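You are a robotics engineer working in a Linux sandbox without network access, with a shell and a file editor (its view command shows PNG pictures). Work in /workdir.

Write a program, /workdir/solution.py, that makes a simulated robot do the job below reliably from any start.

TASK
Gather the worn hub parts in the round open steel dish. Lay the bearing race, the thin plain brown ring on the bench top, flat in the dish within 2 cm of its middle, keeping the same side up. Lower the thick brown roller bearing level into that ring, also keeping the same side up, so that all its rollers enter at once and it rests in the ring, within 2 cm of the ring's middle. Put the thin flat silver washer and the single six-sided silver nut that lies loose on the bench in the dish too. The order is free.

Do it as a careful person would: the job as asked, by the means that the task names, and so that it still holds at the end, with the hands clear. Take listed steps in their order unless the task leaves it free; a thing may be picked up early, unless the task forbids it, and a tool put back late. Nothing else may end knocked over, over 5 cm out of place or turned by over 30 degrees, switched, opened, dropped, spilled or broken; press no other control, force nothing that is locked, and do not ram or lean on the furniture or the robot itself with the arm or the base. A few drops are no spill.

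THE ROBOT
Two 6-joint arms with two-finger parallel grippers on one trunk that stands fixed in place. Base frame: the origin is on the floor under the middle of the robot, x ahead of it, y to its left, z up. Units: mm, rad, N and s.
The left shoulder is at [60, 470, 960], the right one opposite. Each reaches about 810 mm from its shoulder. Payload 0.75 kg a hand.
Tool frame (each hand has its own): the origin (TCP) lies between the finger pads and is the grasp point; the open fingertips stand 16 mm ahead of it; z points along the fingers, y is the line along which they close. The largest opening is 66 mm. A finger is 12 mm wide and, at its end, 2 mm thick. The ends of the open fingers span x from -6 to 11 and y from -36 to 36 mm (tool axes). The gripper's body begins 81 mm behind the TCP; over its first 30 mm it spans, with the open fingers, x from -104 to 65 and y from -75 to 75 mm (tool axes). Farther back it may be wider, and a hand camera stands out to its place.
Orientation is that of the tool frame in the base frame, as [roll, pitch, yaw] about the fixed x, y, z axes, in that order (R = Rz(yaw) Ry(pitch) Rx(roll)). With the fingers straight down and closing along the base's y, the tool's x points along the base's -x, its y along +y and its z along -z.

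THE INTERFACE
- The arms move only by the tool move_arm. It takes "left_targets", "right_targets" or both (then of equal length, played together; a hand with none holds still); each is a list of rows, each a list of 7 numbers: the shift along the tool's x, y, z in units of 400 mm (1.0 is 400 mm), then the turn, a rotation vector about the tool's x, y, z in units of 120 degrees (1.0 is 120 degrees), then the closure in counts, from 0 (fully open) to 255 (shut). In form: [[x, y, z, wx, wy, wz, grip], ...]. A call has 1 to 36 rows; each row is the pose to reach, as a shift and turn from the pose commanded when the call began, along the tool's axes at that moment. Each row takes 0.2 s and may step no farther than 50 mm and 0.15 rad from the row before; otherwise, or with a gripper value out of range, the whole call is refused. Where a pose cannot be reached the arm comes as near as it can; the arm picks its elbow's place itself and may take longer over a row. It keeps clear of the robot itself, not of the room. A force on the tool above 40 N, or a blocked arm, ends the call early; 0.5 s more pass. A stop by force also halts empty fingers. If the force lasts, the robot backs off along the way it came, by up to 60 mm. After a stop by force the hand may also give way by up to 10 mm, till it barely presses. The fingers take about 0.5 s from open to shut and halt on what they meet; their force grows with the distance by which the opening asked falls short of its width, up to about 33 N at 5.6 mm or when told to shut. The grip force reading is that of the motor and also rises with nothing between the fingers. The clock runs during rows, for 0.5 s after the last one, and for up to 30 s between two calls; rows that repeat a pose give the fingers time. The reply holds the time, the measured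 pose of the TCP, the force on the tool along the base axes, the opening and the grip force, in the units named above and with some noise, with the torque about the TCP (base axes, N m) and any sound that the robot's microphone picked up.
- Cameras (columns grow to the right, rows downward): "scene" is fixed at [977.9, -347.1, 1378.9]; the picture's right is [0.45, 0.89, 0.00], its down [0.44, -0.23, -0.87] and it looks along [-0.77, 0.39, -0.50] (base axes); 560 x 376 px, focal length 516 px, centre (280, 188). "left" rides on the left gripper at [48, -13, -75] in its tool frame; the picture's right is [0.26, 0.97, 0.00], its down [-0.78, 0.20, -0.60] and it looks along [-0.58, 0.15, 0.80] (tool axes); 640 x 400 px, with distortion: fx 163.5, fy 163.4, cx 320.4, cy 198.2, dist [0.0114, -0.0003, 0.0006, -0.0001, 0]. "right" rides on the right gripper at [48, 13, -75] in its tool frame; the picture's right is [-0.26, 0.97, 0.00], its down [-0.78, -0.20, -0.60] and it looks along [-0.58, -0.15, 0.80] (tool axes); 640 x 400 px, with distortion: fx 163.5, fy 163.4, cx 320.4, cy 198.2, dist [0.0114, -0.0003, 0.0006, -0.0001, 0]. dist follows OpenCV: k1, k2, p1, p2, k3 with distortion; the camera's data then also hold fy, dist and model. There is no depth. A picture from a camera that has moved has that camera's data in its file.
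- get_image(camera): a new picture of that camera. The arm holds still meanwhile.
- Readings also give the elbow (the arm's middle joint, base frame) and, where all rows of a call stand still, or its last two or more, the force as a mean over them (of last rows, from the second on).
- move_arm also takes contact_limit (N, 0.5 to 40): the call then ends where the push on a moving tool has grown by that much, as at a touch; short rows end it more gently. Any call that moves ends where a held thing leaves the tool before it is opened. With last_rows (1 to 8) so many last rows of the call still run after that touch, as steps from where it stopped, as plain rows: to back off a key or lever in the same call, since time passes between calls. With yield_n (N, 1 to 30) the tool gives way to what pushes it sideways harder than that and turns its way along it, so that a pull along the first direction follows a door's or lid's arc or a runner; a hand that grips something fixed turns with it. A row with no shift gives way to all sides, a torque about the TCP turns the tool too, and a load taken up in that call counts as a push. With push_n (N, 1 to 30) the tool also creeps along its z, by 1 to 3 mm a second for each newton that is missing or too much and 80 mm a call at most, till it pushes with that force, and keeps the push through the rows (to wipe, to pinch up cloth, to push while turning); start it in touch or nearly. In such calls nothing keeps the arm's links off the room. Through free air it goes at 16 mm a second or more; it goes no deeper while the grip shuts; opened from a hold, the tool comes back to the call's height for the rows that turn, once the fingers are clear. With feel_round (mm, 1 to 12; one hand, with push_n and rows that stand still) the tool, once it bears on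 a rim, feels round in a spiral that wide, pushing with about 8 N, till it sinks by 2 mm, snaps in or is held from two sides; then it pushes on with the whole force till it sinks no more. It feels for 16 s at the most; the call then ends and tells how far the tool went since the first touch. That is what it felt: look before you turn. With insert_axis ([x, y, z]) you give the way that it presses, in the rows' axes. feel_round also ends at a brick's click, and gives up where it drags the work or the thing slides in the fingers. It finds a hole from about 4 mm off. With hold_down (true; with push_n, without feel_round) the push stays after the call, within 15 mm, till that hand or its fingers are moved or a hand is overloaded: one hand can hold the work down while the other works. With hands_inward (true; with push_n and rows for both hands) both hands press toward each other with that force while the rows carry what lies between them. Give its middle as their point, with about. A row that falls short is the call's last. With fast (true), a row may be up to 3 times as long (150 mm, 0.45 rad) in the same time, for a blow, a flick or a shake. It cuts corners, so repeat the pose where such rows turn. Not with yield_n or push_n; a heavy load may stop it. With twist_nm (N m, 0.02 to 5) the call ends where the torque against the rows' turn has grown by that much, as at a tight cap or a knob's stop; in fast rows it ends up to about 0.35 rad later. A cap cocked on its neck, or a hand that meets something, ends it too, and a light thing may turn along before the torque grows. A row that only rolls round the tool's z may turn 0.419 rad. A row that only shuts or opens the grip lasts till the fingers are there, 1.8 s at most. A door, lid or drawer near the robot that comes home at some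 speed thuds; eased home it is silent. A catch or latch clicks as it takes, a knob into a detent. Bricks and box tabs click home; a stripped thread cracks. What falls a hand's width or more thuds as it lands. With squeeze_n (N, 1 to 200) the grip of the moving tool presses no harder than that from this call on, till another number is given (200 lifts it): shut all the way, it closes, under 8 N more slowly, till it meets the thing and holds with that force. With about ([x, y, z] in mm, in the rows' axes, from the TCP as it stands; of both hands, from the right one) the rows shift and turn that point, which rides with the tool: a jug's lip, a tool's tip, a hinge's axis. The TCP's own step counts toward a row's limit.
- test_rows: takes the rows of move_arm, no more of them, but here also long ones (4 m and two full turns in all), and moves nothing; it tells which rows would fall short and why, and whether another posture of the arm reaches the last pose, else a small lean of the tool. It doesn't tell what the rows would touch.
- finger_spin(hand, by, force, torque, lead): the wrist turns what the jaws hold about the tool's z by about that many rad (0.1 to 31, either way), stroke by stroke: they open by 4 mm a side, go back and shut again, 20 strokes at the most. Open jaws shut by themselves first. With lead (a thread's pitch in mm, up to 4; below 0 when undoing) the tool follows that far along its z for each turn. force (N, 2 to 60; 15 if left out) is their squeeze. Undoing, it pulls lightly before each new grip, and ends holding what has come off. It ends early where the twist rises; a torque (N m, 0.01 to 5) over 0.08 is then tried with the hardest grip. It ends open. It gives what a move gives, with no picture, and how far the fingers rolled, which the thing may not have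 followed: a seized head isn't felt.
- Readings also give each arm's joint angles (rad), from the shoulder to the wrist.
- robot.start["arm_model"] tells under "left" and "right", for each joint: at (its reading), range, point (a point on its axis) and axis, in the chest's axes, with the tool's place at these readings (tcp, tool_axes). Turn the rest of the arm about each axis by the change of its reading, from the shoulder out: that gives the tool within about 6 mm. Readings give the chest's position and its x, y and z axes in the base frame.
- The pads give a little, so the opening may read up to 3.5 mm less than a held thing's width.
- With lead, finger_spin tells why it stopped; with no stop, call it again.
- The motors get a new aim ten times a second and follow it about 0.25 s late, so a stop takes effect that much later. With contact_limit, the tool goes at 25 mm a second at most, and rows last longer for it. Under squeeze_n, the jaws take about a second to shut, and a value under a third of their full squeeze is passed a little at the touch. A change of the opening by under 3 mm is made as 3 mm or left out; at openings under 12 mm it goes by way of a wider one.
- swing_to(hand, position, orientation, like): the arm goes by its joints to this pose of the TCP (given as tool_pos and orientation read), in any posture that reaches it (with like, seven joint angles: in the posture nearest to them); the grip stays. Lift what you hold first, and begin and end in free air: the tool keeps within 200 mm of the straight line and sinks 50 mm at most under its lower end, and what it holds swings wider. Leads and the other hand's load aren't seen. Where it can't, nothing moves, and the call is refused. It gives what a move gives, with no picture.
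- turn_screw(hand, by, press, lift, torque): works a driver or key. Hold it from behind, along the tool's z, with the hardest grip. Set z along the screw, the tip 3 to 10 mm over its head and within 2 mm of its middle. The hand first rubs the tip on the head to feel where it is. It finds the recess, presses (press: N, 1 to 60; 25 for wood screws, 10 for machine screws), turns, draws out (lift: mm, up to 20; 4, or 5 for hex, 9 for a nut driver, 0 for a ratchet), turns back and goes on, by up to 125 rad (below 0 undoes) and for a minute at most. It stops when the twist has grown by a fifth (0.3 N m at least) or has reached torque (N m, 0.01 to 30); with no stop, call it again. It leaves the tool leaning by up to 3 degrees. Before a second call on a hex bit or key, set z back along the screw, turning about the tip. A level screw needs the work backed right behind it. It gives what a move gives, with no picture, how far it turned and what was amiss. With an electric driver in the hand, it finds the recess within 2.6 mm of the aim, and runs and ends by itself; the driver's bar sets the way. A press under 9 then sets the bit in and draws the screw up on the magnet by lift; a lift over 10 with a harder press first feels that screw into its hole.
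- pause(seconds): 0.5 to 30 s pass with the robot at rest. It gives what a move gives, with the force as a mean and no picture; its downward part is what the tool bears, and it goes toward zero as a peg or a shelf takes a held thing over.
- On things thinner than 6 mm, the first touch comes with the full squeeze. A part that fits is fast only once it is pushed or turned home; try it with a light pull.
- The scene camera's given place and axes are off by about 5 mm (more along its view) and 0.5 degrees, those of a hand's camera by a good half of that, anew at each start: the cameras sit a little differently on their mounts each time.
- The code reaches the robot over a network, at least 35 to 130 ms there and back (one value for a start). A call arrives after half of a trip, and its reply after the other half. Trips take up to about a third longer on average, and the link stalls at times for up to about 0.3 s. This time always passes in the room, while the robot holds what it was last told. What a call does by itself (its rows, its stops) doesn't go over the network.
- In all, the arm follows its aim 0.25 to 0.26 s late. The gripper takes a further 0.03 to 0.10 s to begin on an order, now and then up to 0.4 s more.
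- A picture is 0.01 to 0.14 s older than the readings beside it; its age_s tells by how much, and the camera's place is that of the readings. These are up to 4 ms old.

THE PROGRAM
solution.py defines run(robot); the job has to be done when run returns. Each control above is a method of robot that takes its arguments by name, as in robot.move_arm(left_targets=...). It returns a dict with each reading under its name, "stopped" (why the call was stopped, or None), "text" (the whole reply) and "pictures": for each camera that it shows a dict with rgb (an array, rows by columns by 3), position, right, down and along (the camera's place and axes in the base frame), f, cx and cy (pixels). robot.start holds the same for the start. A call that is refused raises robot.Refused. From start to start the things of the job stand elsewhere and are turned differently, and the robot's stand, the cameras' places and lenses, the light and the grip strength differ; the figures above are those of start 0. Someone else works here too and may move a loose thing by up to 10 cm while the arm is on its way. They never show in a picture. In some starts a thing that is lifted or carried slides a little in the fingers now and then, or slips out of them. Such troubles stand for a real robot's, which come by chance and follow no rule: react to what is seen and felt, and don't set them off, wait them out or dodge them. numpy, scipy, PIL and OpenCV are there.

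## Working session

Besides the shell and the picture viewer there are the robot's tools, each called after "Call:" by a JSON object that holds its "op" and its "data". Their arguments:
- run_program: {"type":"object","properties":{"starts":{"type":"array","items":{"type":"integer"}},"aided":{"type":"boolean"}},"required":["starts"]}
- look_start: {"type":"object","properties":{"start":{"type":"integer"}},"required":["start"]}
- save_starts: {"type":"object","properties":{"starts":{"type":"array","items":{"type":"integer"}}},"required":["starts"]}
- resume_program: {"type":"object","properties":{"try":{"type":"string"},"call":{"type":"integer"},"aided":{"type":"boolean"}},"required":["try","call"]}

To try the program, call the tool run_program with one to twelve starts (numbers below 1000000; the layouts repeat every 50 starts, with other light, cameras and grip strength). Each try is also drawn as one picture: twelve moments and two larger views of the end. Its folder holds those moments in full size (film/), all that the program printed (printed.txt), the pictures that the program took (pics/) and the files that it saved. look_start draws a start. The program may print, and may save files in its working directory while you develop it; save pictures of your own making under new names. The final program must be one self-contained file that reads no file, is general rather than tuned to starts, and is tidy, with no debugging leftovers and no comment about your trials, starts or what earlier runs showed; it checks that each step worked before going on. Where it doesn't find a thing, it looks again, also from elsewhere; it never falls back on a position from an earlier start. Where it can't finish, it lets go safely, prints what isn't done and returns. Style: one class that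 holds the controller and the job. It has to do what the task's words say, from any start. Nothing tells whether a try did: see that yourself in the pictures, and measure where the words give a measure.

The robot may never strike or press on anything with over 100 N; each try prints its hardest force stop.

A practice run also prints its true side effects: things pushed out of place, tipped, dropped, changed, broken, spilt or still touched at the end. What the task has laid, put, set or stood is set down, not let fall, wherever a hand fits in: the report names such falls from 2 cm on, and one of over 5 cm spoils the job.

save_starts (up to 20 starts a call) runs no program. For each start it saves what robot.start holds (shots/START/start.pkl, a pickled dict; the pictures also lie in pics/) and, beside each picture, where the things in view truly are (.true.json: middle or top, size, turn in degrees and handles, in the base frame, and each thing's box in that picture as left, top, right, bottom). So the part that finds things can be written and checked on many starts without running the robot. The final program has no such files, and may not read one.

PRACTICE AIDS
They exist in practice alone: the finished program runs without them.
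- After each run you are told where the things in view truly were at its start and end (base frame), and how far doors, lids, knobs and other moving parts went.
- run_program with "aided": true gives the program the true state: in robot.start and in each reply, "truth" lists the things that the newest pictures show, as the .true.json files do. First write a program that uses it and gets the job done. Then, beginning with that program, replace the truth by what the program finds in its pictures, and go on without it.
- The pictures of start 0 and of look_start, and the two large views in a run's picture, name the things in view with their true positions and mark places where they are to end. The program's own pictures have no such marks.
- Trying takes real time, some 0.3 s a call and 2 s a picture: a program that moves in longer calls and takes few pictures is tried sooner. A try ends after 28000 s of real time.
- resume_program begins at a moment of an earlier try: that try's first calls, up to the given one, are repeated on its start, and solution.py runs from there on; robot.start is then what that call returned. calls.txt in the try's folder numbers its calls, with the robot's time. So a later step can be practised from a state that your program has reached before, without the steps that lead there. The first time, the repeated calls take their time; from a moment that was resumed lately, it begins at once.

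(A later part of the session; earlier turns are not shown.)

View /workdir/runs/064_start43/film.png

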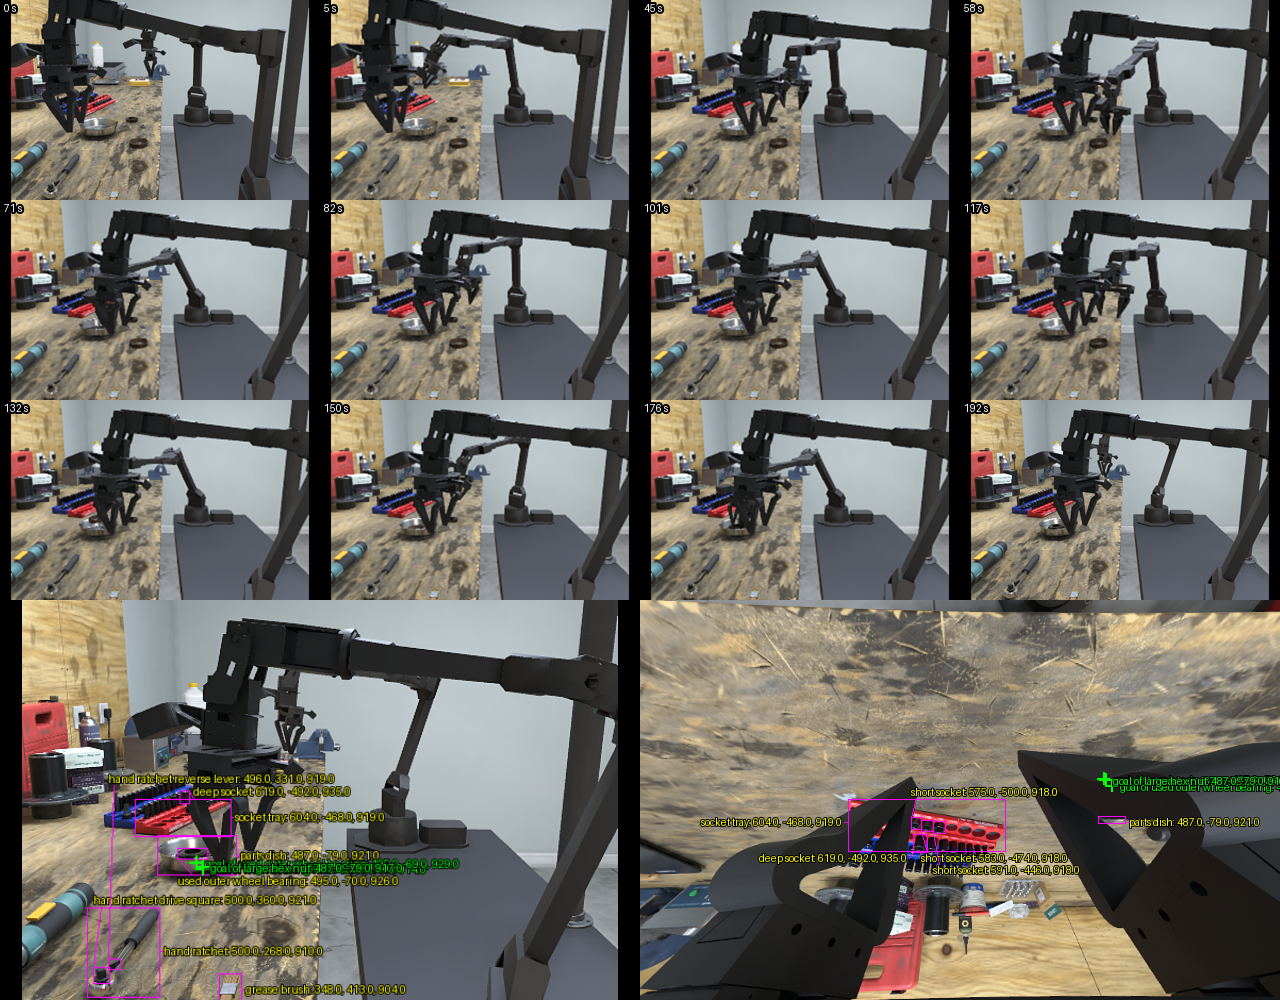

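```bash
cd /workdir && python3 -c "
import cv2,numpy as np
fs=['runs/064_start43/pics/122_right.png','runs/064_start43/pics/125_right.png','runs/064_start45/pics/140_right.png','runs/064_start45/pics/143_right.png']
ims=[cv2.imread(f) for f in fs]
for im,f in zip(ims,fs): cv2.putText(im,f[9:],(5,15),0,0.5,(0,255,255))
cv2.imwrite('/tmp/o.png',np.vstack([np.hstack(ims[:2]),np.hstack(ims[2:])]))
"
```

```text
(no output)
```

View /tmp/o.png

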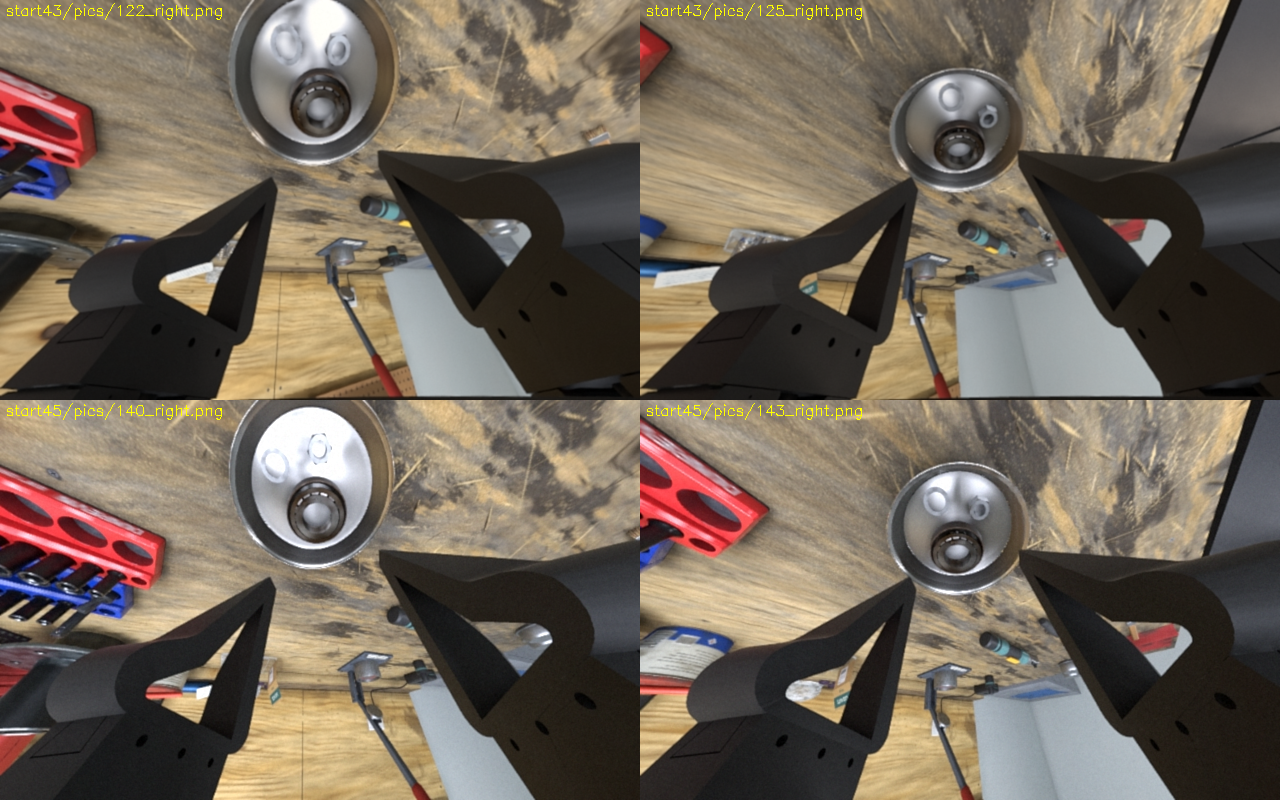

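Call:
{"op": "run_program", "data": {"starts": [631,737,862,923]}}

```text
start 631: the program ran to its end; ended at 195 s after 107 calls; force stops 0; side effects: none; picture: runs/065_start631/film.png
truly, at the start (base frame, mm): worn bearing race middle [490.0, 41.0, 907.0], turned -86.0 degrees; dish top [520.0, -115.0, 914.0], turned -32.0 degrees; used outer wheel bearing middle [394.0, -358.0, 908.0], turned -73.0 degrees; flat washer middle [359.0, -45.0, 901.0], turned 39.0 degrees; parts dish middle [520.0, -115.0, 921.0], turned -32.0 degrees; large hex nut middle [370.0, -150.0, 905.0], turned -90.0 degrees; grease brush middle [398.0, 413.0, 904.0], turned -89.0 degrees; red shop rag middle [430.0, 579.0, 903.0], its own corners [[311.0, 694.0, 901.0], [316.0, 467.0, 901.0], [549.0, 468.0, 901.0], [550.0, 694.0, 901.0]], 97% lying open; hand ratchet drive square middle [550.0, 360.0, 921.0], turned to -0.0 degrees (shut 0.0, open 360.0); hand ratchet reverse lever middle [546.0, 331.0, 919.0], turned to -30.0 degrees (shut -30.0, open 30.0); hub dust cap middle [610.0, 580.0, 920.0], turned -90.0 degrees; hand ratchet middle [550.0, 268.0, 910.0], turned -90.0 degrees; cordless ratchet drive square middle [680.0, 400.0, 931.0], turned to 0.0 degrees (shut 0.0, open 360.0); cordless ratchet reverse lever middle [676.0, 369.0, 929.0], turned to -30.0 degrees (shut -30.0, open 30.0); hub dust cap middle [630.0, 670.0, 920.0], turned -90.0 degrees; cordless ratchet middle [680.0, 289.0, 921.0], turned 100.0 degrees
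truly, at the end (base frame, mm): worn bearing race middle [516.0, -118.0, 921.0], turned -134.0 degrees; dish top [520.0, -115.0, 914.0], turned -32.0 degrees; used outer wheel bearing middle [516.0, -118.0, 926.0], turned -53.0 degrees; flat washer middle [545.0, -73.0, 915.0], turned 44.0 degrees; parts dish middle [520.0, -115.0, 921.0], turned -32.0 degrees; grease brush middle [398.0, 413.0, 904.0], turned -89.0 degrees; red shop rag middle [430.0, 579.0, 903.0], its own corners [[311.0, 694.0, 901.0], [316.0, 467.0, 901.0], [549.0, 468.0, 901.0], [550.0, 694.0, 901.0]], 97% lying open; hand ratchet drive square middle [550.0, 360.0, 921.0], turned to -0.0 degrees (shut 0.0, open 360.0); hand ratchet reverse lever middle [546.0, 331.0, 919.0], turned to -30.0 degrees (shut -30.0, open 30.0); hand ratchet middle [550.0, 268.0, 910.0], turned -90.0 degrees; short socket middle [625.0, -500.0, 918.0], turned -109.0 degrees; short socket middle [633.0, -474.0, 918.0], turned -105.0 degrees; short socket middle [618.0, -524.0, 918.0], turned -35.0 degrees; short socket middle [641.0, -446.0, 918.0], turned -103.0 degrees; hub dust cap middle [610.0, 580.0, 920.0], turned -90.0 degrees; socket tray middle [654.0, -468.0, 919.0], turned -105.0 degrees
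truly, parts that move: hand ratchet drive square turns from 0 (shut) to 360 (open) degrees: -0 at the start, -0 to -0 on the way, -0 at the end; hand ratchet reverse lever turns from -30 (shut) to 30 (open) degrees: -30 at the start, -30 to -30 on the way, -30 at the end; cordless ratchet drive square turns from 0 (shut) to 360 (open) degrees: 0 at the start, 0 to 0 on the way, 0 at the end; cordless ratchet reverse lever turns from -30 (shut) to 30 (open) degrees: -30 at the start, -30 to -30 on the way, -30 at the end; cordless ratchet trigger slides from 0 (shut) to 4 (open) mm: -0 at the start, -0 to -0 on the way, -0 at the end
All parts are in the dish.

start 737: the program ran to its end; ended at 198 s after 106 calls; force stops 0; side effects: none; picture: runs/065_start737/film.png
truly, at the start (base frame, mm): worn bearing race middle [322.0, 49.0, 907.0], turned -21.0 degrees; dish top [481.0, -93.0, 914.0], turned -75.0 degrees; used outer wheel bearing middle [449.0, -254.0, 908.0], turned -3.0 degrees; flat washer middle [306.0, -33.0, 901.0], turned -87.0 degrees; parts dish middle [481.0, -93.0, 921.0], turned -75.0 degrees; large hex nut middle [320.0, -150.0, 905.0], turned -90.0 degrees; hand ratchet middle [500.0, 268.0, 910.0], turned -90.0 degrees; battery pack middle [630.0, 149.0, 921.0], turned 97.0 degrees; grease brush middle [348.0, 413.0, 904.0], turned -89.0 degrees; cordless ratchet trigger middle [630.0, 240.0, 946.0], slid to -0.0 (shut 0.0, open 4.0); short socket middle [591.0, -446.0, 918.0], turned -103.0 degrees
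truly, at the end (base frame, mm): worn bearing race middle [488.0, -83.0, 921.0], turned -43.0 degrees; dish top [481.0, -93.0, 914.0], turned -75.0 degrees; used outer wheel bearing middle [488.0, -83.0, 926.0], turned 8.0 degrees; flat washer middle [459.0, -131.0, 915.0], turned -45.0 degrees; parts dish middle [481.0, -93.0, 921.0], turned -75.0 degrees; large hex nut middle [438.0, -93.0, 919.0], turned -135.0 degrees; hand ratchet drive square middle [500.0, 360.0, 921.0], turned to -0.0 degrees (shut 0.0, open 360.0); hand ratchet reverse lever middle [496.0, 331.0, 919.0], turned to -30.0 degrees (shut -30.0, open 30.0); red shop rag middle [380.0, 579.0, 903.0], its own corners [[261.0, 694.0, 901.0], [266.0, 467.0, 901.0], [499.0, 468.0, 901.0], [500.0, 694.0, 901.0]], 97% lying open; hand ratchet middle [500.0, 268.0, 910.0], turned -90.0 degrees; short socket middle [583.0, -474.0, 918.0], turned -105.0 degrees; short socket middle [575.0, -500.0, 918.0], turned -109.0 degrees; short socket middle [591.0, -446.0, 918.0], turned -103.0 degrees; short socket middle [568.0, -524.0, 918.0], turned -35.0 degrees; hub dust cap middle [560.0, 580.0, 920.0], turned -90.0 degrees; socket tray middle [604.0, -468.0, 919.0], turned -105.0 degrees
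truly, parts that move: cordless ratchet trigger slides from 0 (shut) to 4 (open) mm: -0 at the start, -0 to -0 on the way, -0 at the end; hand ratchet reverse lever turns from -30 (shut) to 30 (open) degrees: -30 at the start, -30 to -30 on the way, -30 at the end; hand ratchet drive square turns from 0 (shut) to 360 (open) degrees: -0 at the start, -0 to -0 on the way, -0 at the end; cordless ratchet drive square turns from 0 (shut) to 360 (open) degrees: 0 at the start, 0 to 0 on the way, 0 at the end; cordless ratchet reverse lever turns from -30 (shut) to 30 (open) degrees: -30 at the start, -30 to -30 on the way, -30 at the end
All parts are in the dish.

start 862: the program ran to its end; ended at 181 s after 100 calls; force stops 0; side effects: none; picture: runs/065_start862/film.png
truly, at the start (base frame, mm): worn bearing race middle [342.0, 2.0, 907.0], turned -123.0 degrees; dish top [506.0, -90.0, 914.0], turned 14.0 degrees; used outer wheel bearing middle [421.0, -364.0, 908.0], turned 60.0 degrees; flat washer middle [340.0, -82.0, 901.0], turned -84.0 degrees; parts dish middle [506.0, -90.0, 921.0], turned 14.0 degrees; large hex nut middle [370.0, -150.0, 905.0], turned -90.0 degrees; grease brush middle [399.0, 413.0, 904.0], turned -89.0 degrees; red shop rag middle [430.0, 579.0, 903.0], its own corners [[311.0, 694.0, 901.0], [316.0, 467.0, 901.0], [549.0, 468.0, 901.0], [550.0, 694.0, 901.0]], 97% lying open; hand ratchet drive square middle [550.0, 360.0, 921.0], turned to -0.0 degrees (shut 0.0, open 360.0); hub dust cap middle [610.0, 580.0, 920.0], turned -90.0 degrees; hand ratchet middle [550.0, 268.0, 910.0], turned -90.0 degrees; cordless ratchet drive square middle [680.0, 400.0, 931.0], turned to 0.0 degrees (shut 0.0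, open 360.0)
truly, at the end (base frame, mm): worn bearing race middle [510.0, -78.0, 921.0], turned -137.0 degrees; dish top [506.0, -90.0, 914.0], turned 14.0 degrees; used outer wheel bearing middle [510.0, -78.0, 926.0], turned 84.0 degrees; parts dish middle [506.0, -90.0, 921.0], turned 14.0 degrees; large hex nut middle [463.0, -89.0, 919.0], turned -116.0 degrees; grease brush middle [399.0, 413.0, 904.0], turned -89.0 degrees; red shop rag middle [430.0, 579.0, 903.0], its own corners [[311.0, 694.0, 901.0], [316.0, 467.0, 901.0], [549.0, 468.0, 901.0], [550.0, 694.0, 901.0]], 97% lying open; hand ratchet drive square middle [550.0, 360.0, 921.0], turned to -0.0 degrees (shut 0.0, open 360.0); hand ratchet reverse lever middle [546.0, 331.0, 919.0], turned to -30.0 degrees (shut -30.0, open 30.0); hand ratchet middle [550.0, 268.0, 910.0], turned -90.0 degrees; short socket middle [624.0, -500.0, 918.0], turned -109.0 degrees; short socket middle [633.0, -474.0, 918.0], turned -105.0 degrees; short socket middle [618.0, -524.0, 918.0], turned -35.0 degrees; short socket middle [641.0, -446.0, 918.0], turned -103.0 degrees; hub dust cap middle [610.0, 580.0, 920.0], turned -90.0 degrees; socket tray middle [654.0, -468.0, 919.0], turned -105.0 degrees
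truly, parts that move: hand ratchet drive square turns from 0 (shut) to 360 (open) degrees: -0 at the start, -0 to -0 on the way, -0 at the end; cordless ratchet drive square turns from 0 (shut) to 360 (open) degrees: 0 at the start, 0 to 0 on the way, 0 at the end; hand ratchet reverse lever turns from -30 (shut) to 30 (open) degrees: -30 at the start, -30 to -30 on the way, -30 at the end; cordless ratchet trigger slides from 0 (shut) to 4 (open) mm: -0 at the start, -0 to -0 on the way, -0 at the end; cordless ratchet reverse lever turns from -30 (shut) to 30 (open) degrees: -30 at the start, -30 to -30 on the way, -30 at the end; universal joint head turns from -28 (shut) to 28 (open) degrees: 13 at the start, 13 to 13 on the way, 13 at the end
All parts are in the dish.

start 923: the program ran to its end; ended at 178 s after 99 calls; force stops 0; side effects: none; picture: runs/065_start923/film.png
truly, at the start (base frame, mm): worn bearing race middle [387.0, 56.0, 907.0], turned 144.0 degrees; dish top [460.0, -80.0, 914.0], turned -90.0 degrees; used outer wheel bearing middle [438.0, -260.0, 908.0], turned 28.0 degrees; flat washer middle [295.0, 26.0, 901.0], turned -161.0 degrees; parts dish middle [460.0, -80.0, 921.0], turned -90.0 degrees; large hex nut middle [320.0, -150.0, 905.0], turned -90.0 degrees; hand ratchet middle [500.0, 268.0, 910.0], turned -90.0 degrees; hand ratchet reverse lever middle [496.0, 331.0, 919.0], turned to -30.0 degrees (shut -30.0, open 30.0); battery pack middle [630.0, 149.0, 921.0], turned 97.0 degrees; hand ratchet drive square middle [500.0, 360.0, 921.0], turned to -0.0 degrees (shut 0.0, open 360.0); grease brush middle [348.0, 413.0, 904.0], turned -89.0 degrees; cordless ratchet trigger middle [630.0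, 240.0, 946.0], slid to -0.0 (shut 0.0, open 4.0); deep socket middle [669.0, -330.0, 935.0], turned 45.0 degrees; deep socket middle [664.0, -350.0, 935.0], turned 15.0 degrees; deep socket middle [658.0, -371.0, 935.0], turned 95.0 degrees
truly, at the end (base frame, mm): worn bearing race middle [467.0, -69.0, 921.0], turned 131.0 degrees; dish top [460.0, -80.0, 914.0], turned -90.0 degrees; used outer wheel bearing middle [468.0, -69.0, 927.0], turned 43.0 degrees; parts dish middle [460.0, -80.0, 921.0], turned -90.0 degrees; grease brush middle [348.0, 413.0, 904.0], turned -89.0 degrees; hand ratchet drive square middle [500.0, 360.0, 921.0], turned to -0.0 degrees (shut 0.0, open 360.0); hand ratchet reverse lever middle [496.0, 331.0, 919.0], turned to -30.0 degrees (shut -30.0, open 30.0); red shop rag middle [380.0, 579.0, 903.0], its own corners [[261.0, 694.0, 901.0], [266.0, 467.0, 901.0], [499.0, 468.0, 901.0], [500.0, 694.0, 901.0]], 97% lying open; hand ratchet middle [500.0, 268.0, 910.0], turned -90.0 degrees; short socket middle [583.0, -474.0, 918.0], turned -105.0 degrees; short socket middle [575.0, -500.0, 918.0], turned -109.0 degrees; short socket middle [591.0, -446.0, 918.0], turned -103.0 degrees; short socket middle [568.0, -524.0, 918.0], turned -35.0 degrees; hub dust cap middle [560.0, 580.0, 920.0], turned -90.0 degrees; socket tray middle [604.0, -468.0, 919.0], turned -105.0 degrees; deep socket middle [619.0, -492.0, 935.0], turned -85.0 degrees
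truly, parts that move: hand ratchet reverse lever turns from -30 (shut) to 30 (open) degrees: -30 at the start, -30 to -30 on the way, -30 at the end; hand ratchet drive square turns from 0 (shut) to 360 (open) degrees: -0 at the start, -0 to -0 on the way, -0 at the end; cordless ratchet trigger slides from 0 (shut) to 4 (open) mm: -0 at the start, -0 to -0 on the way, -0 at the end; universal joint head turns from -28 (shut) to 28 (open) degrees: 13 at the start, 13 to 13 on the way, 13 at the end; cordless ratchet reverse lever turns from -30 (shut) to 30 (open) degrees: -30 at the start, -30 to -30 on the way, -30 at the end; cordless ratchet drive square turns from 0 (shut) to 360 (open) degrees: 0 at the start, 0 to 0 on the way, 0 at the end
All parts are in the dish.
```

```bash
cd /workdir && cat solution.py | sed -n 560,1358p
```

```text
    return short_steps(arm, first, middle) + short_steps(arm, middle, last)


def lags_at(arm, p):
    return LAGS + LAGS_PER_MM_OF_REACH * np.linalg.norm((p - arm.shoulder)[:2])


class Gatherer:
    """The controller and the job."""

    def __init__(self, robot):
        self.robot = robot
        self.reply = robot.start
        self.keys = []
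        self.clutter = None
        self.poses = {}
        self.sightings = {}
        self.set_down = set()
        self.free_places = []
        self.failed_stances = []
        self.active = None
        self.arms = {hand: self.describe_arm(hand) for hand in HANDS}

    # ---- moving ----

    def describe_arm(self, hand):
        start = self.robot.start
        model, chest = start["arm_model"][hand], np.array(start["chest position"])
        axes, pivots = np.array(model["axis"])[JOINTS], np.array(model["point"])[JOINTS] + chest
        limits = np.array(model["range"])[JOINTS].T.copy()
        limits[0, 2], limits[:, 5] = 0.4, (-np.inf, np.inf)
        arm = SimpleNamespace(
            zero=np.array(model["at"])[JOINTS], limits=limits, pivots=pivots,
            axes=axes / np.linalg.norm(axes, axis=1, keepdims=True),
            tcp=model["tcp"] + chest, tool_axes=turn(turn_of(np.array(model["tool_axes"]).T)),
            shoulder=pivots[1], hand_length=np.linalg.norm(model["tcp"] + chest - pivots[4]),
            closure=0, fixes=[], bias=np.zeros(6), shift=np.zeros(3), twist=np.eye(3))
        p, R = self.reading(hand)
        arm.aim = arm.zero - lags_at(arm, p).mean(0)
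        picture = start["pictures"][hand]
        camera_axes = np.column_stack([picture[k] for k in ("right", "down", "along")])
        arm.mount = R.T @ (picture["position"] - p), turn(turn_of(R.T @ camera_axes))
        return arm

    def reading(self, hand):
        return (np.array(self.reply[hand + "_tool_pos"], float),
                Rotation.from_euler("xyz", self.reply[hand + "_orientation"]).as_matrix())

    def pose(self, hand):
        return true_pose(self.arms[hand], self.angles(hand))

    def angles(self, hand):
        coarse = np.array(self.reply[hand + "_joint angles"])[JOINTS]
        return inverse(self.arms[hand], *self.reading(hand), coarse)

    def width(self, hand):
        return self.reply[hand + "_gripper_width"]

    def play(self, hand, aims, **options):
        """Run through these joint aims; False if the robot stopped on the way."""
        arm = self.arms[hand]
        aims = [aim for pair in zip([arm.aim] + aims, aims) for aim in short_steps(arm, *pair)]
        for first in range(0, len(aims), 36):
            chunk, rows = aims[first:first + 36], []
            p0, R0, _ = forward(arm, arm.aim)
            for aim in chunk:
                p, R, _ = forward(arm, aim)
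                row = [*(R0.T @ (p - p0) / 400), *(turn_of(R0.T @ R) / np.radians(120))]
                rows.append([float(value) for value in row] + [arm.closure])
            self.reply = self.robot.move_arm(**{hand + "_targets": rows}, **options)
            arm.aim = chunk[-1]
            if self.reply["stopped"]:
                arm.aim = self.angles(hand) - lags_at(arm, self.reading(hand)[0]).mean(0)
                return False
        return True

    def drive(self, hand, path, free=True, **options):
        """Move through these joint angles, aiming each joint past its friction."""
        arm, start = self.arms[hand], self.angles(hand)
        lag = goal = start - arm.aim
        anchor, way, aims = start, np.zeros(6), []
        for angles in path:
            lags = lags_at(arm, forward(arm, angles)[0])
            moving = np.abs(angles - anchor) > 0.001
            way = np.where(moving, np.sign(angles - anchor), way)
            anchor = np.where(moving, angles, anchor)
            goal = np.where(way > 0, np.minimum(start - arm.aim, lags[0]),
                            np.where(way < 0, np.maximum(start - arm.aim, lags[1]), goal))
            if len(path) > 2:
                goal = np.where(way > 0, lags[0], np.where(way < 0, lags[1], goal))
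            lag = lag + np.clip(goal - lag, -0.025, 0.025)
            aims.append(angles - lag)
        while np.abs(goal - lag).max() > 1e-6:
            lag = lag + np.clip(goal - lag, -0.025, 0.025)
            aims.append(angles - lag)
        done = self.play(hand, aims + aims[-1:], **options)
        if done and free:
            now = self.angles(hand)
            moved = (way != 0) & (np.abs(now - start) > 0.004)
            surplus = now - arm.aim - np.where(way > 0, *lags)
            arm.aim = arm.aim + 0.3 * moved * np.clip(surplus, -0.015, 0.015)
        return done

    def follow(self, hand, poses, step=20.0, **options):
        """Move through true poses on straight lines, rolling the tool the way its joint allows."""
        arm, (p0, R0), path = self.arms[hand], self.pose(hand), [self.angles(hand)]
        for p1, R1 in poses:
            swing = turn_of(R0.T @ R1)
            count = int(max(np.linalg.norm(p1 - p0) / step, np.linalg.norm(swing) / 0.09)) + 1
            shares = np.arange(1, count + 1) / count
            for share in shares:
                p, R = within_reach(arm, p0 + (p1 - p0) * share - arm.shift,
                                    R0 @ turn(swing * share) @ arm.twist.T, span=600)
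                path.append(inverse(arm, p, R, path[-1] + arm.bias, arm.limits) - arm.bias)
            overwound = 2 * np.pi * round(path[-1][5] / (2 * np.pi))
            for angles, share in zip(path[-count:], shares):
                angles[5] -= overwound * share
            p0, R0 = p1, R1
        return self.drive(hand, path[1:], **options)

    def nudge(self, hand, p, R, **options):
        """Correct a small miss, sparing the stiff shoulder at the cost of a slight turn."""
        (now, axes), angles = self.pose(hand), self.angles(hand)
        scale = np.array([1, 1, 1, 90, 90, 90.0])
        jacobian = forward(self.arms[hand], angles + self.arms[hand].bias)[2] * scale[:, None]
        miss = np.r_[p - now, turn_of(R @ axes.T)] * scale
        for damping in ([25, 1e9, 25, 25, 25, 25], [25, 4000, 25, 25, 25, 25]):
            step = np.linalg.solve(jacobian.T @ jacobian + np.diag(damping), jacobian.T @ miss)
            if np.linalg.norm(jacobian @ step - miss) < 1.8:
                break
        return self.drive(hand, [angles + step], **options)

    def settle(self, hand, p, R, across=1.0, upright=2.0, tries=5):
        """Move to a true pose in free air and correct until the readings agree."""
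        for attempt in range(tries + 1):
            now, axes = self.pose(hand)
            miss, askew = now - p, np.linalg.norm(turn_of(R.T @ axes))
            if np.linalg.norm(miss[:2]) < across and abs(miss[2]) < upright and askew < 0.025:
                return True
            if attempt == tries:
                return False
            if np.linalg.norm(miss) > 9 or askew > 0.05:
                self.follow(hand, [(p, R)], step=12.0)
            else:
                self.nudge(hand, p, R)

    def set_fingers(self, hand, width, **options):
        arm = self.arms[hand]
        arm.closure = int(round(255 * (1 - np.clip(width / OPEN, 0, 1))))
        self.play(hand, [arm.aim] * 3, **options)

    def shut(self, hand, squeeze):
        """Close the fingers with this force and wait until they stand."""
        for _ in range(5):
            width = self.width(hand)
            self.set_fingers(hand, 0, squeeze_n=squeeze)
            if self.width(hand) > width - 1:
                return

    # ---- seeing ----

    def snap(self, camera):
        """Take a picture and give it as a view at the pose that the readings suggest."""
        picture = self.robot.get_image(camera=camera)["pictures"][camera]
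        R = turn(turn_of(np.column_stack([picture[k] for k in ("right", "down", "along")])))
        view = SimpleNamespace(
            camera=camera, rgb=picture["rgb"], field=edge_field(picture["rgb"]),
            p=np.array(picture["position"], float), R=R,
            fx=picture["f"], fy=picture.get("fy", picture["f"]),
            cx=picture["cx"] - 0.5, cy=picture["cy"] - 0.5,
            dist=[float(k) for k in picture.get("dist", [0] * 5)],
            mask=np.full(picture["rgb"].shape[:2], 255, np.uint8),
            shared_doubt=np.repeat([6.0, 0.01], 3), own_doubt=np.repeat([0.1, 1e-4], 3))
        if camera in HANDS:
            arm = self.arms[camera]
            place, axes = arm.mount
            view.width = self.width(camera)
            view.angles = inverse(arm, self.reading(camera)[0], R @ axes.T, self.angles(camera))
            tool = true_pose(arm, view.angles)
            view.p, view.R = tool.p + tool.R @ place, tool.R @ axes
            view.shared_doubt = np.repeat([0.0, 0.0] if arm.fixes else [6.0, 0.07], 3)
            view.own_doubt = np.repeat([0.7, 0.003] if arm.fixes else [1.5, 0.012], 3)
            self.mask_fingers(view, 4 if arm.fixes else 12)
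        view.guess = view.p.copy(), view.R.copy()
        return view

    def mask_fingers(self, view, margin):
        place, axes = self.arms[view.camera].mount
        view.mask[:] = 255
        for side in (-1, 1):
            corners = pixels(view, (on_finger(FINGER_HULL, side, view.width) - place) @ axes)
            cv2.fillConvexPoly(view.mask, cv2.convexHull(corners.round().astype(np.int32)), 0)
        view.mask[int(view.cy + view.fy * 0.7):] = 0
        view.mask = cv2.erode(view.mask, np.ones((2 * margin + 1, 2 * margin + 1), np.uint8))

    def register(self, view):
        """Fix the view's true pose by the bench grain that earlier views show too."""
        for coarse in (True, False, False):
            flatten(view)
            overlap = [(np.minimum(view.detail, key.detail) ** 2).sum() for key in self.keys]
            nearest = [self.keys[k] for k in np.argsort(overlap)[::-1][:3 if coarse else 4]]
            links = [link for link in (link_views(view, key, coarse) for key in nearest) if link]
            if links:
                adjust([view], links)
        view.support = sum(len(link[0][1]) for link in links)

    def learn_pose(self, view):
        arm = self.arms[view.camera]
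        place, axes = arm.mount
        seen = Pose(view.p - view.R @ axes.T @ place, view.R @ axes.T)
        arm.fixes.append((view.angles, seen))
        arm.bias = fit_bias(arm)
        p, R, _ = forward(arm, view.angles + arm.bias)
        arm.shift, arm.twist = seen.p - p, R.T @ seen.R

    def look(self, hand):
        """A view from a hand; where the bench grain fixes it well, the arm learns from it."""
        view = self.snap(hand)
        self.register(view)
        if view.support < (60 if np.linalg.norm(view.p - view.guess[0]) < 3.5 else FIRM):
            view.p, view.R = view.guess
            return view
        self.learn_pose(view)
        if view.support > FIRM and view.width > OPEN - 4 and len(self.keys) < 24:
            self.keys.append(view)
        return view

    def sweep(self, hand, y):
        """Picture the bench along a line, and find the camera's place on the hand."""
        arm, views = self.arms[hand], []
        for x, z, lean in ((330, 1110, 3), (420, 1105, 12), (480, 1085, 26)):
            R = leaning(np.radians(-15 * SIDE[hand]), np.radians(lean))
            self.follow(hand, [(np.array([x, y, z], float), R)], step=28.0)
            views.append(self.snap(hand))
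        self.park(hand)
        place, axes = arm.mount
        arm.mount = fit_mount(views, place, axes), axes
        for view in views:
            view.p = view.p + view.R @ axes.T @ (arm.mount[0] - place)
            view.guess = view.p.copy(), view.R.copy()
            self.mask_fingers(view, 4)
        tie(views)
        return views

    def survey(self):
        """Picture the bench from above and learn the arms' true poses; False if that fails."""
        for y in (190, 240, 140):
            views = [self.snap("scene")]
            for hand in HANDS:
                views += self.sweep(hand, y * SIDE[hand])
            tie(views)
            if all(view.support > FIRM for view in views[1:]):
                for view in views:
                    flatten(view)
                    if view.camera in HANDS:
                        self.learn_pose(view)
                self.keys, self.clutter = views, clutter_map(views[1:])
                return True
        return False

    def park(self, hand):
        home = np.array([330.0, 400.0 * SIDE[hand], 1100.0])
        self.follow(hand, [(home, leaning(np.radians(-15 * SIDE[hand]), 0.1))], step=28.0)

    def inside(self, name):
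        return ({name, "dish"} <= set(self.poses) and name != "dish"
                and apart(self.poses[name].p, self.poses["dish"].p) < FLOOR_RADIUS)

    def in_race(self, name, p):
        return name == "bearing" and "race" in self.poses and apart(p, self.poses["race"].p) < 9

    def ground_of(self, name):
        return FLOOR if self.inside(name) else BENCH

    def neighbours(self, name, ground):
        """The other things on this ground; in the dish, race and bearing may share a place."""
        return {other: pose for other, pose in self.poses.items()
                if other != name != "dish" and self.ground_of(other) == ground
                and (ground == BENCH or {name, other} != {"bearing", "race"})}

    def unhidden(self, view, name, ground):
        """The view without what the other known things cover of this ground."""
        mask = view.mask.copy()
        if ground == FLOOR:
            mask &= outline(view, THINGS["dish"], self.poses["dish"], [THINGS["dish"].height], 0)
        for other, pose in self.neighbours(name, ground).items():
            mask &= ~outline(view, THINGS[other], pose, [0, THINGS[other].height], 0.5)
        return SimpleNamespace(**{**vars(view), "mask": mask})

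    def resting_places(self, name, middle, reach, ground):
        """A grid of places round a point where a thing's foot could stand."""
        thing, reach = THINGS[name], np.broadcast_to(reach, 2)
        step = 1.0 if reach[0] < 15 else 1.6 if name in SMALL else 2.2
        feet = plane_grid(middle[:2] - reach, (2 * reach / step + 1).astype(int), step, ground)
        feet = feet.reshape(-1, 3).astype(float)
        if ground == FLOOR:
            return feet[apart(feet, self.poses["dish"].p) < FLOOR_RADIUS + 6 - thing.radius]
        cells = (feet[:, :2] - MAP_CORNER).T
        return feet[map_coordinates(self.clutter, cells, order=0, cval=1) == 0]

    def find(self, name, views, middle, reach, ground, tumbled=False):
        """Score and pose of a thing within reach of a point: level, or also tilted if tumbled."""
        thing, feet = THINGS[name], self.resting_places(name, middle, reach, ground)
        views = [self.unhidden(view, name, ground) for view in views]
        options = [(LEVEL, feet + np.outer(self.in_race(name, feet), UP * SEAT), 0.0)]
        if tumbled:
            others = {other: pose for other, pose in self.poses.items() if other != name}
< truncated lines 308-493 >
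...g(name), 0)], grip, thing.opening, rise)
                         for grip in grips]
                if min(pick.cost for pick in picks) == np.inf:
                    continue
                puts = [self.stance(hand, name, goals, grip, thing.release, 40) for grip in grips]
                for lean, pick in zip(LEANS, picks):
                    for other_lean, put in zip(LEANS, puts):
                        cost = pick.cost + put.cost
                        if name == "washer":
                            cost += 4 * abs(lean - other_lean) + 8 * lean ** 2
                        if cost < best[0] and (name == "washer" or lean == other_lean):
                            best = cost, pick, put
        return best

    def plan_turn(self, name):
        """Stances that grip a part leaning far one way, and stand it on edge leaning the other."""
        thing, lean, pairs = THINGS[name], LEANS[-1], []
        places = [(goal, (WORK_MIDDLE[0] - goal.p[0]) / 20) for goal, _ in self.spare_goals(name)]
        for hand in HANDS:
            inward, R = turn(-1.7 * SIDE[hand] * UP), leaning(0, -lean)
            for side in thing.sides:
                lying = grip_on(thing, lean, side)
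                on_edge = Pose(inward @ ([-20, -side, thing.radius] - R @ TIP_HEEL), inward @ R)
                pick = self.stance(hand, name, [(self.lying(name), 0)], lying, thing.opening, 55)
                put = self.stance(hand, name, places, on_edge, thing.opening, 55)
                pairs.append((pick.cost + put.cost, pick, put))
        return min(pairs, key=lambda pair: pair[0])

    # ---- handling ----

    def travel(self, hand, pose):
        """Take an empty hand to a pose above everything, with the other one out of the way."""
        if self.active not in (None, hand):
            self.park(self.active)
        self.active = hand
        for _ in range(3):
            if self.follow(hand, [within_reach(self.arms[hand], *pose)], step=25.0):
                return

    def back_off(self, hand):
        """Draw the hand up and back from the work, and open it."""
        p, R = self.pose(hand)
        up = np.r_[p[:2], max(p[2], min(p[2] + 36, CARRY + 16))]
        away = within_reach(self.arms[hand], up + UP * 14 - 60 * R[:, 2], R)
        if not self.follow(hand, [(up, R), away], step=12.0):
            self.follow(hand, [away], step=12.0)
        self.set_fingers(hand, OPEN)

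    def bear_down(self, hand, lowest, step=3.0):
        """Lower the hand step by step until it no longer sinks, or is down to the given height."""
        p, R = self.pose(hand)
        while p[2] > lowest:
            self.follow(hand, [(p - UP * step, R)], free=False)
            height = self.pose(hand).p[2]
            if height > p[2] - 0.4 * step:
                break
            p = np.r_[p[:2], height]

    def let_go(self, hand, opening):
        """Open the fingers, first lowering whatever is still between them until it bears."""
        if self.arms[hand].closure == 255:
            self.set_fingers(hand, 0)
            if self.width(hand) > 1.5:
                self.bear_down(hand, BENCH + 18, step=7.0)
        self.set_fingers(hand, max(opening, self.width(hand) + 5))

    def holds(self, hand, name):
        least, most = THINGS[name].held
        return self.arms[hand].closure == 255 and least < self.width(hand) < most

    def undisturbed(self, before):
        """Whether all things lie as before; a propped one's tilt is known less well."""
        pairs = [(pose, self.poses[name]) for name, pose in before.items()]
        return all(apart(old.p, new.p) < 8
                   and old.R[:, 2] @ new.R[:, 2] > (0.99 if slope_of(old) < 6 else 0.95)
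                   for old, new in pairs)

    def pick(self, name, stance):
        """Close in on a part, looking at it twice, and grip it; True if it is held."""
        thing, hand, before = THINGS[name], stance.hand, dict(self.poses)
        p, R = stance.tool
        self.travel(hand, Pose(np.r_[p[:2], max(p[2] + 30, CARRY)] - 60 * R[:, 2], R))
        for close in (False, True):
            if close:
                self.settle(hand, p + self.lying(name).R[:, 2] * 28, R, across=2.5, upright=5)
            seen = self.track_all([self.look(hand)], name)
            p, R = holding(self.lying(name), stance.heading, stance.grip)
            cost = strain(self.arms[hand], p, R) + crowding(stance.points, p, R, {})
            if not (seen and cost < stance.cost + 4 and self.undisturbed(before)):
                if close:
                    self.back_off(hand)
                if not seen:
                    self.hunt(name, around=self.poses[name].p)
                return False
        narrower_than_race = 4.5 * self.in_race(name, self.poses[name].p)
        self.set_fingers(hand, thing.opening - narrower_than_race)
        above = p + UP * 4 * (thing.tips == 0)
        self.follow(hand, [(above, R)], step=8.0)
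        if self.pose(hand).p[2] < above[2] + 7:
            self.settle(hand, above, R, across=1.6, upright=1.3 if name == "bearing" else 1.8)
            if thing.tips == 0:
                self.follow(hand, [(p - UP * 4, R)], step=3.0, free=False)
            self.shut(hand, thing.squeeze)
            if self.holds(hand, name):
                return True
            self.set_fingers(hand, thing.opening)
        self.failed_stances.append(Pose(p, R))
        self.back_off(hand)
        self.hunt(name, around=self.poses[name].p)
        return False

    def carry(self, name, stance):
        """Lift the held part and bring it over its goal, checking its height before the rim."""
        hand = stance.hand
        (p, R), (end, end_R) = self.pose(hand), stance.tool
        top = end[2] - stance.goal.p[2] + CARRY
        clear = max(top, CARRY + droop(THINGS[name], stance.grip, R))
        low, over = np.r_[p[:2], max(p[2], clear - CARRY + BENCH + 30)], np.r_[end[:2], top]
        near_dish = apart(np.linspace(p, over, 40), self.poses["dish"].p) < 170
        share = np.argmax(np.r_[near_dish, True]) / 40
        between = Pose(np.r_[(p + share * (over - p))[:2], clear],
                       R @ turn(share * turn_of(R.T @ end_R)))
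        if self.follow(hand, [(low, R), between] if share > 0.1 else [between], step=15.0):
            self.settle(hand, *between, across=8, upright=4, tries=2)
            if self.width(hand) > 0.5:
                self.follow(hand, [(over, end_R)], step=15.0)

    def lower(self, name, stance, come_what_may):
        """From over its goal, look, aim and lower the held part; True once it stands there."""
        hand, to_dish = stance.hand, stance.goal.p[2] > BENCH + 5
        target = "race" if to_dish and name == "bearing" else "dish"
        for close in (False, True):
            if not self.holds(hand, name):
                return False
            view, before = self.look(hand), dict(self.poses)
            stance.grip = self.measure_grip(name, view, stance.grip)
            seen = self.track_all([view], target)
            if not seen and to_dish:
                seen = self.track("dish", [view, self.scene_view()]) and target == "dish"
            if target == "race":
                stance.goal = self.goals(name)[0][0]
            p, R = holding(stance.goal, stance.heading, stance.grip)
            ready = self.undisturbed(before) and strain(self.arms[hand], p, R) < np.inf
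            if not (come_what_may or ready and (seen or close or not to_dish)):
                return False
            if not close:
                self.settle(hand, p + UP * (CARRY - stance.goal.p[2]), R, across=3.5, upright=8)
                hover = 15 if name == "bearing" else 8
                self.settle(hand, p + UP * hover, R, across=1.6, upright=3.5)
        if name == "bearing":
            self.settle(hand, p + UP * 11, R, across=0.9, upright=2.5)
        elif apart(self.pose(hand).p, p) > 2.5:
            self.settle(hand, np.r_[p[:2], self.pose(hand).p[2]], R, across=1.6, upright=3.5)
        self.follow(hand, [(p - UP * 2.5, R)], step=4.0, free=False)
        self.bear_down(hand, p[2] - 6)
        return self.holds(hand, name) and (come_what_may or self.pose(hand).p[2] < p[2] + 6.5)

    def put(self, name, stance):
        """Set the held part down at its goal, or else on the bench; False if it is lost."""
        thing, hand = THINGS[name], stance.hand
        for attempt in range(6):
            self.carry(name, stance)
            if self.lower(name, stance, come_what_may=attempt == 5):
                self.set_fingers(hand, max(thing.release, self.width(hand) + 5))
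                x, y, z = stance.goal.p
                self.poses[name] = Pose(np.array([x, y, min(z, FLOOR)]), LEVEL)
                return True
            if not self.holds(hand, name):
                break
            held_so = stance.grip, thing.release, 40
            again = self.stance(hand, name, self.goals(name), *held_so)
            if again.cost > TOO_TIGHT or attempt > 2:
                again = self.stance(hand, name, self.spare_goals(name), *held_so)
            stance = again if again.cost < np.inf else stance
        self.let_go(hand, thing.release)
        return False

    def confirm(self, name, hand):
        """Leave a part and see whether it lies as set down; the bearing's seat takes more views."""
        views = []
        if name == "bearing":
            p, R = self.pose(hand)
            self.follow(hand, [(p + UP * 30, R)], step=12.0)
            views.append(self.look(hand))
        self.back_off(hand)
        views.append(self.look(hand))
        if name != "bearing" and self.track_all(views, name):
            return True
        for skew in (0.4, -0.4):
            views.append(self.view_of(hand, self.poses[name].p, skew))
            if self.track_all(views, name):
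                self.remember(name, views)
                return True
        return False

    def check_dish(self):
        """Look at the dish from above, and hunt for it if it is not there."""
        middle = self.poses["dish"].p
        hand = self.nearer_hand(middle)
        if not self.track_all([self.view_of(hand, middle, skew) for skew in (0.4, -0.4)], "dish"):
            self.hunt("dish", around=middle)

    def move(self, name, aside):
        """One try at taking a part to its place, or aside to where it can be gripped anew."""
        cost, pick, put = self.plan(name, [] if aside else self.goals(name))
        if cost > TOO_TIGHT and not aside and self.lies_well(name):
            self.set_down.add(name)
            return
        if cost > TOO_TIGHT:
            relay = self.plan(name, self.spare_goals(name))
            if relay[0] < cost - 30 and apart(relay[2].goal.p, self.poses[name].p) > 30:
                cost, pick, put = relay
        if pick is None or not self.pick(name, pick):
            return
        if not self.inside(name):
            self.free_places.append(np.r_[self.poses[name].p[:2], BENCH])
        self.forget(name)
        placed = self.put(name, put)
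        last = self.pose(pick.hand).p
        if not placed:
            self.back_off(pick.hand)
        found = placed and self.confirm(name, pick.hand) or self.hunt(name, around=last)
        if placed and found and self.inside(name):
            self.set_down.add(name)
        elif placed and not aside:
            self.check_dish()

    def turn_over(self, name):
        """One try at tipping a flipped part past its edge, so that it settles right side up."""
        cost, pick, put = self.plan_turn(name)
        if cost > TOO_TIGHT:
            self.move(name, aside=True)
        elif self.pick(name, pick):
            hand, (p, R), (end, end_R) = pick.hand, self.pose(pick.hand), put.tool
            middle = np.r_[(p + end)[:2] / 2, BENCH + 100]
            upright = leaning(np.arctan2(*(middle - self.arms[hand].shoulder)[1::-1]), 0)
            swing = [(p + UP * 55, R), within_reach(self.arms[hand], middle, upright),
                     (end + UP * 55, end_R), (end + UP * 12, end_R)]
            if self.follow(hand, swing, step=15.0):
                self.settle(hand, end + UP * 6, end_R, across=4, upright=3, tries=3)
                self.bear_down(hand, end[2] - 8)
                self.set_fingers(hand, THINGS[name].opening)
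                away = self.pose(hand).p - 60 * end_R[:, 2] * [1, 1, 0.1]
                self.follow(hand, [(away, end_R), (away + UP * 60, end_R)], step=8.0)
            self.let_go(hand, OPEN)
            self.hunt(name, around=self.pose(hand).p)

    def seated(self):
        pose = self.poses.get("bearing")
        return (pose is not None and self.in_race("bearing", pose.p)
                and slope_of(pose) < 4 and pose.p[2] < FLOOR + SEAT + 4)

    def lies_well(self, name):
        """Whether a part lies as it should; a small one also has to leave room for the race."""
        if not self.inside(name):
            return False
        pose = self.poses[name]
        if name == "race":
            middle, most = (self.poses["bearing"].p, 18.5) if self.seated() else (pose.p, 16.0)
            return slope_of(pose) < 4 and apart(middle, self.poses["dish"].p) < most
        if name == "bearing":
            return self.seated() and self.lies_well("race")
        so_far = SMALL[:SMALL.index(name) + 1]
        return self.inside("race") or any(cost < 7 for _, cost in self.goals("race", so_far))

    def missing(self):
        return [name for name in ORDER if not (name in self.set_down and self.lies_well(name))]

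    def gather(self):
        for name in ("dish", *ORDER):
            score, pose = self.find(name, self.keys, WORK_MIDDLE, WORK_REACH, BENCH)
            if score > CLEAR:
                self.poses[name] = pose
        tries = Counter()
        while "dish" in self.poses or self.hunt("dish"):
            missing = self.missing()
            due = [name for name in missing
                   if tries[name] < 12 and (name != "bearing" or "race" not in missing)]
            if not due:
                break
            name = due[0]
            tries[name] += 1
            aside = name == "race" and (self.inside("bearing") or self.seated())
            if name in self.poses:
                self.move("bearing" if aside else name, aside)
            elif "flipped " + name in self.poses:
                self.turn_over("flipped " + name)
            elif not self.hunt(name):
                tries[name] += 5

    def run(self):
        try:
            if self.survey():
                self.gather()
        except self.robot.Refused as refusal:
            print("The robot refused a move:", refusal)
            if self.active:
                self.let_go(self.active, 0)
                self.back_off(self.active)
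        if self.active:
            self.park(self.active)
        missing = self.missing()
        print("Not in place: " + ", ".join(missing) if missing else "All parts are in the dish.")


def run(robot):
    Gatherer(robot).run()
```

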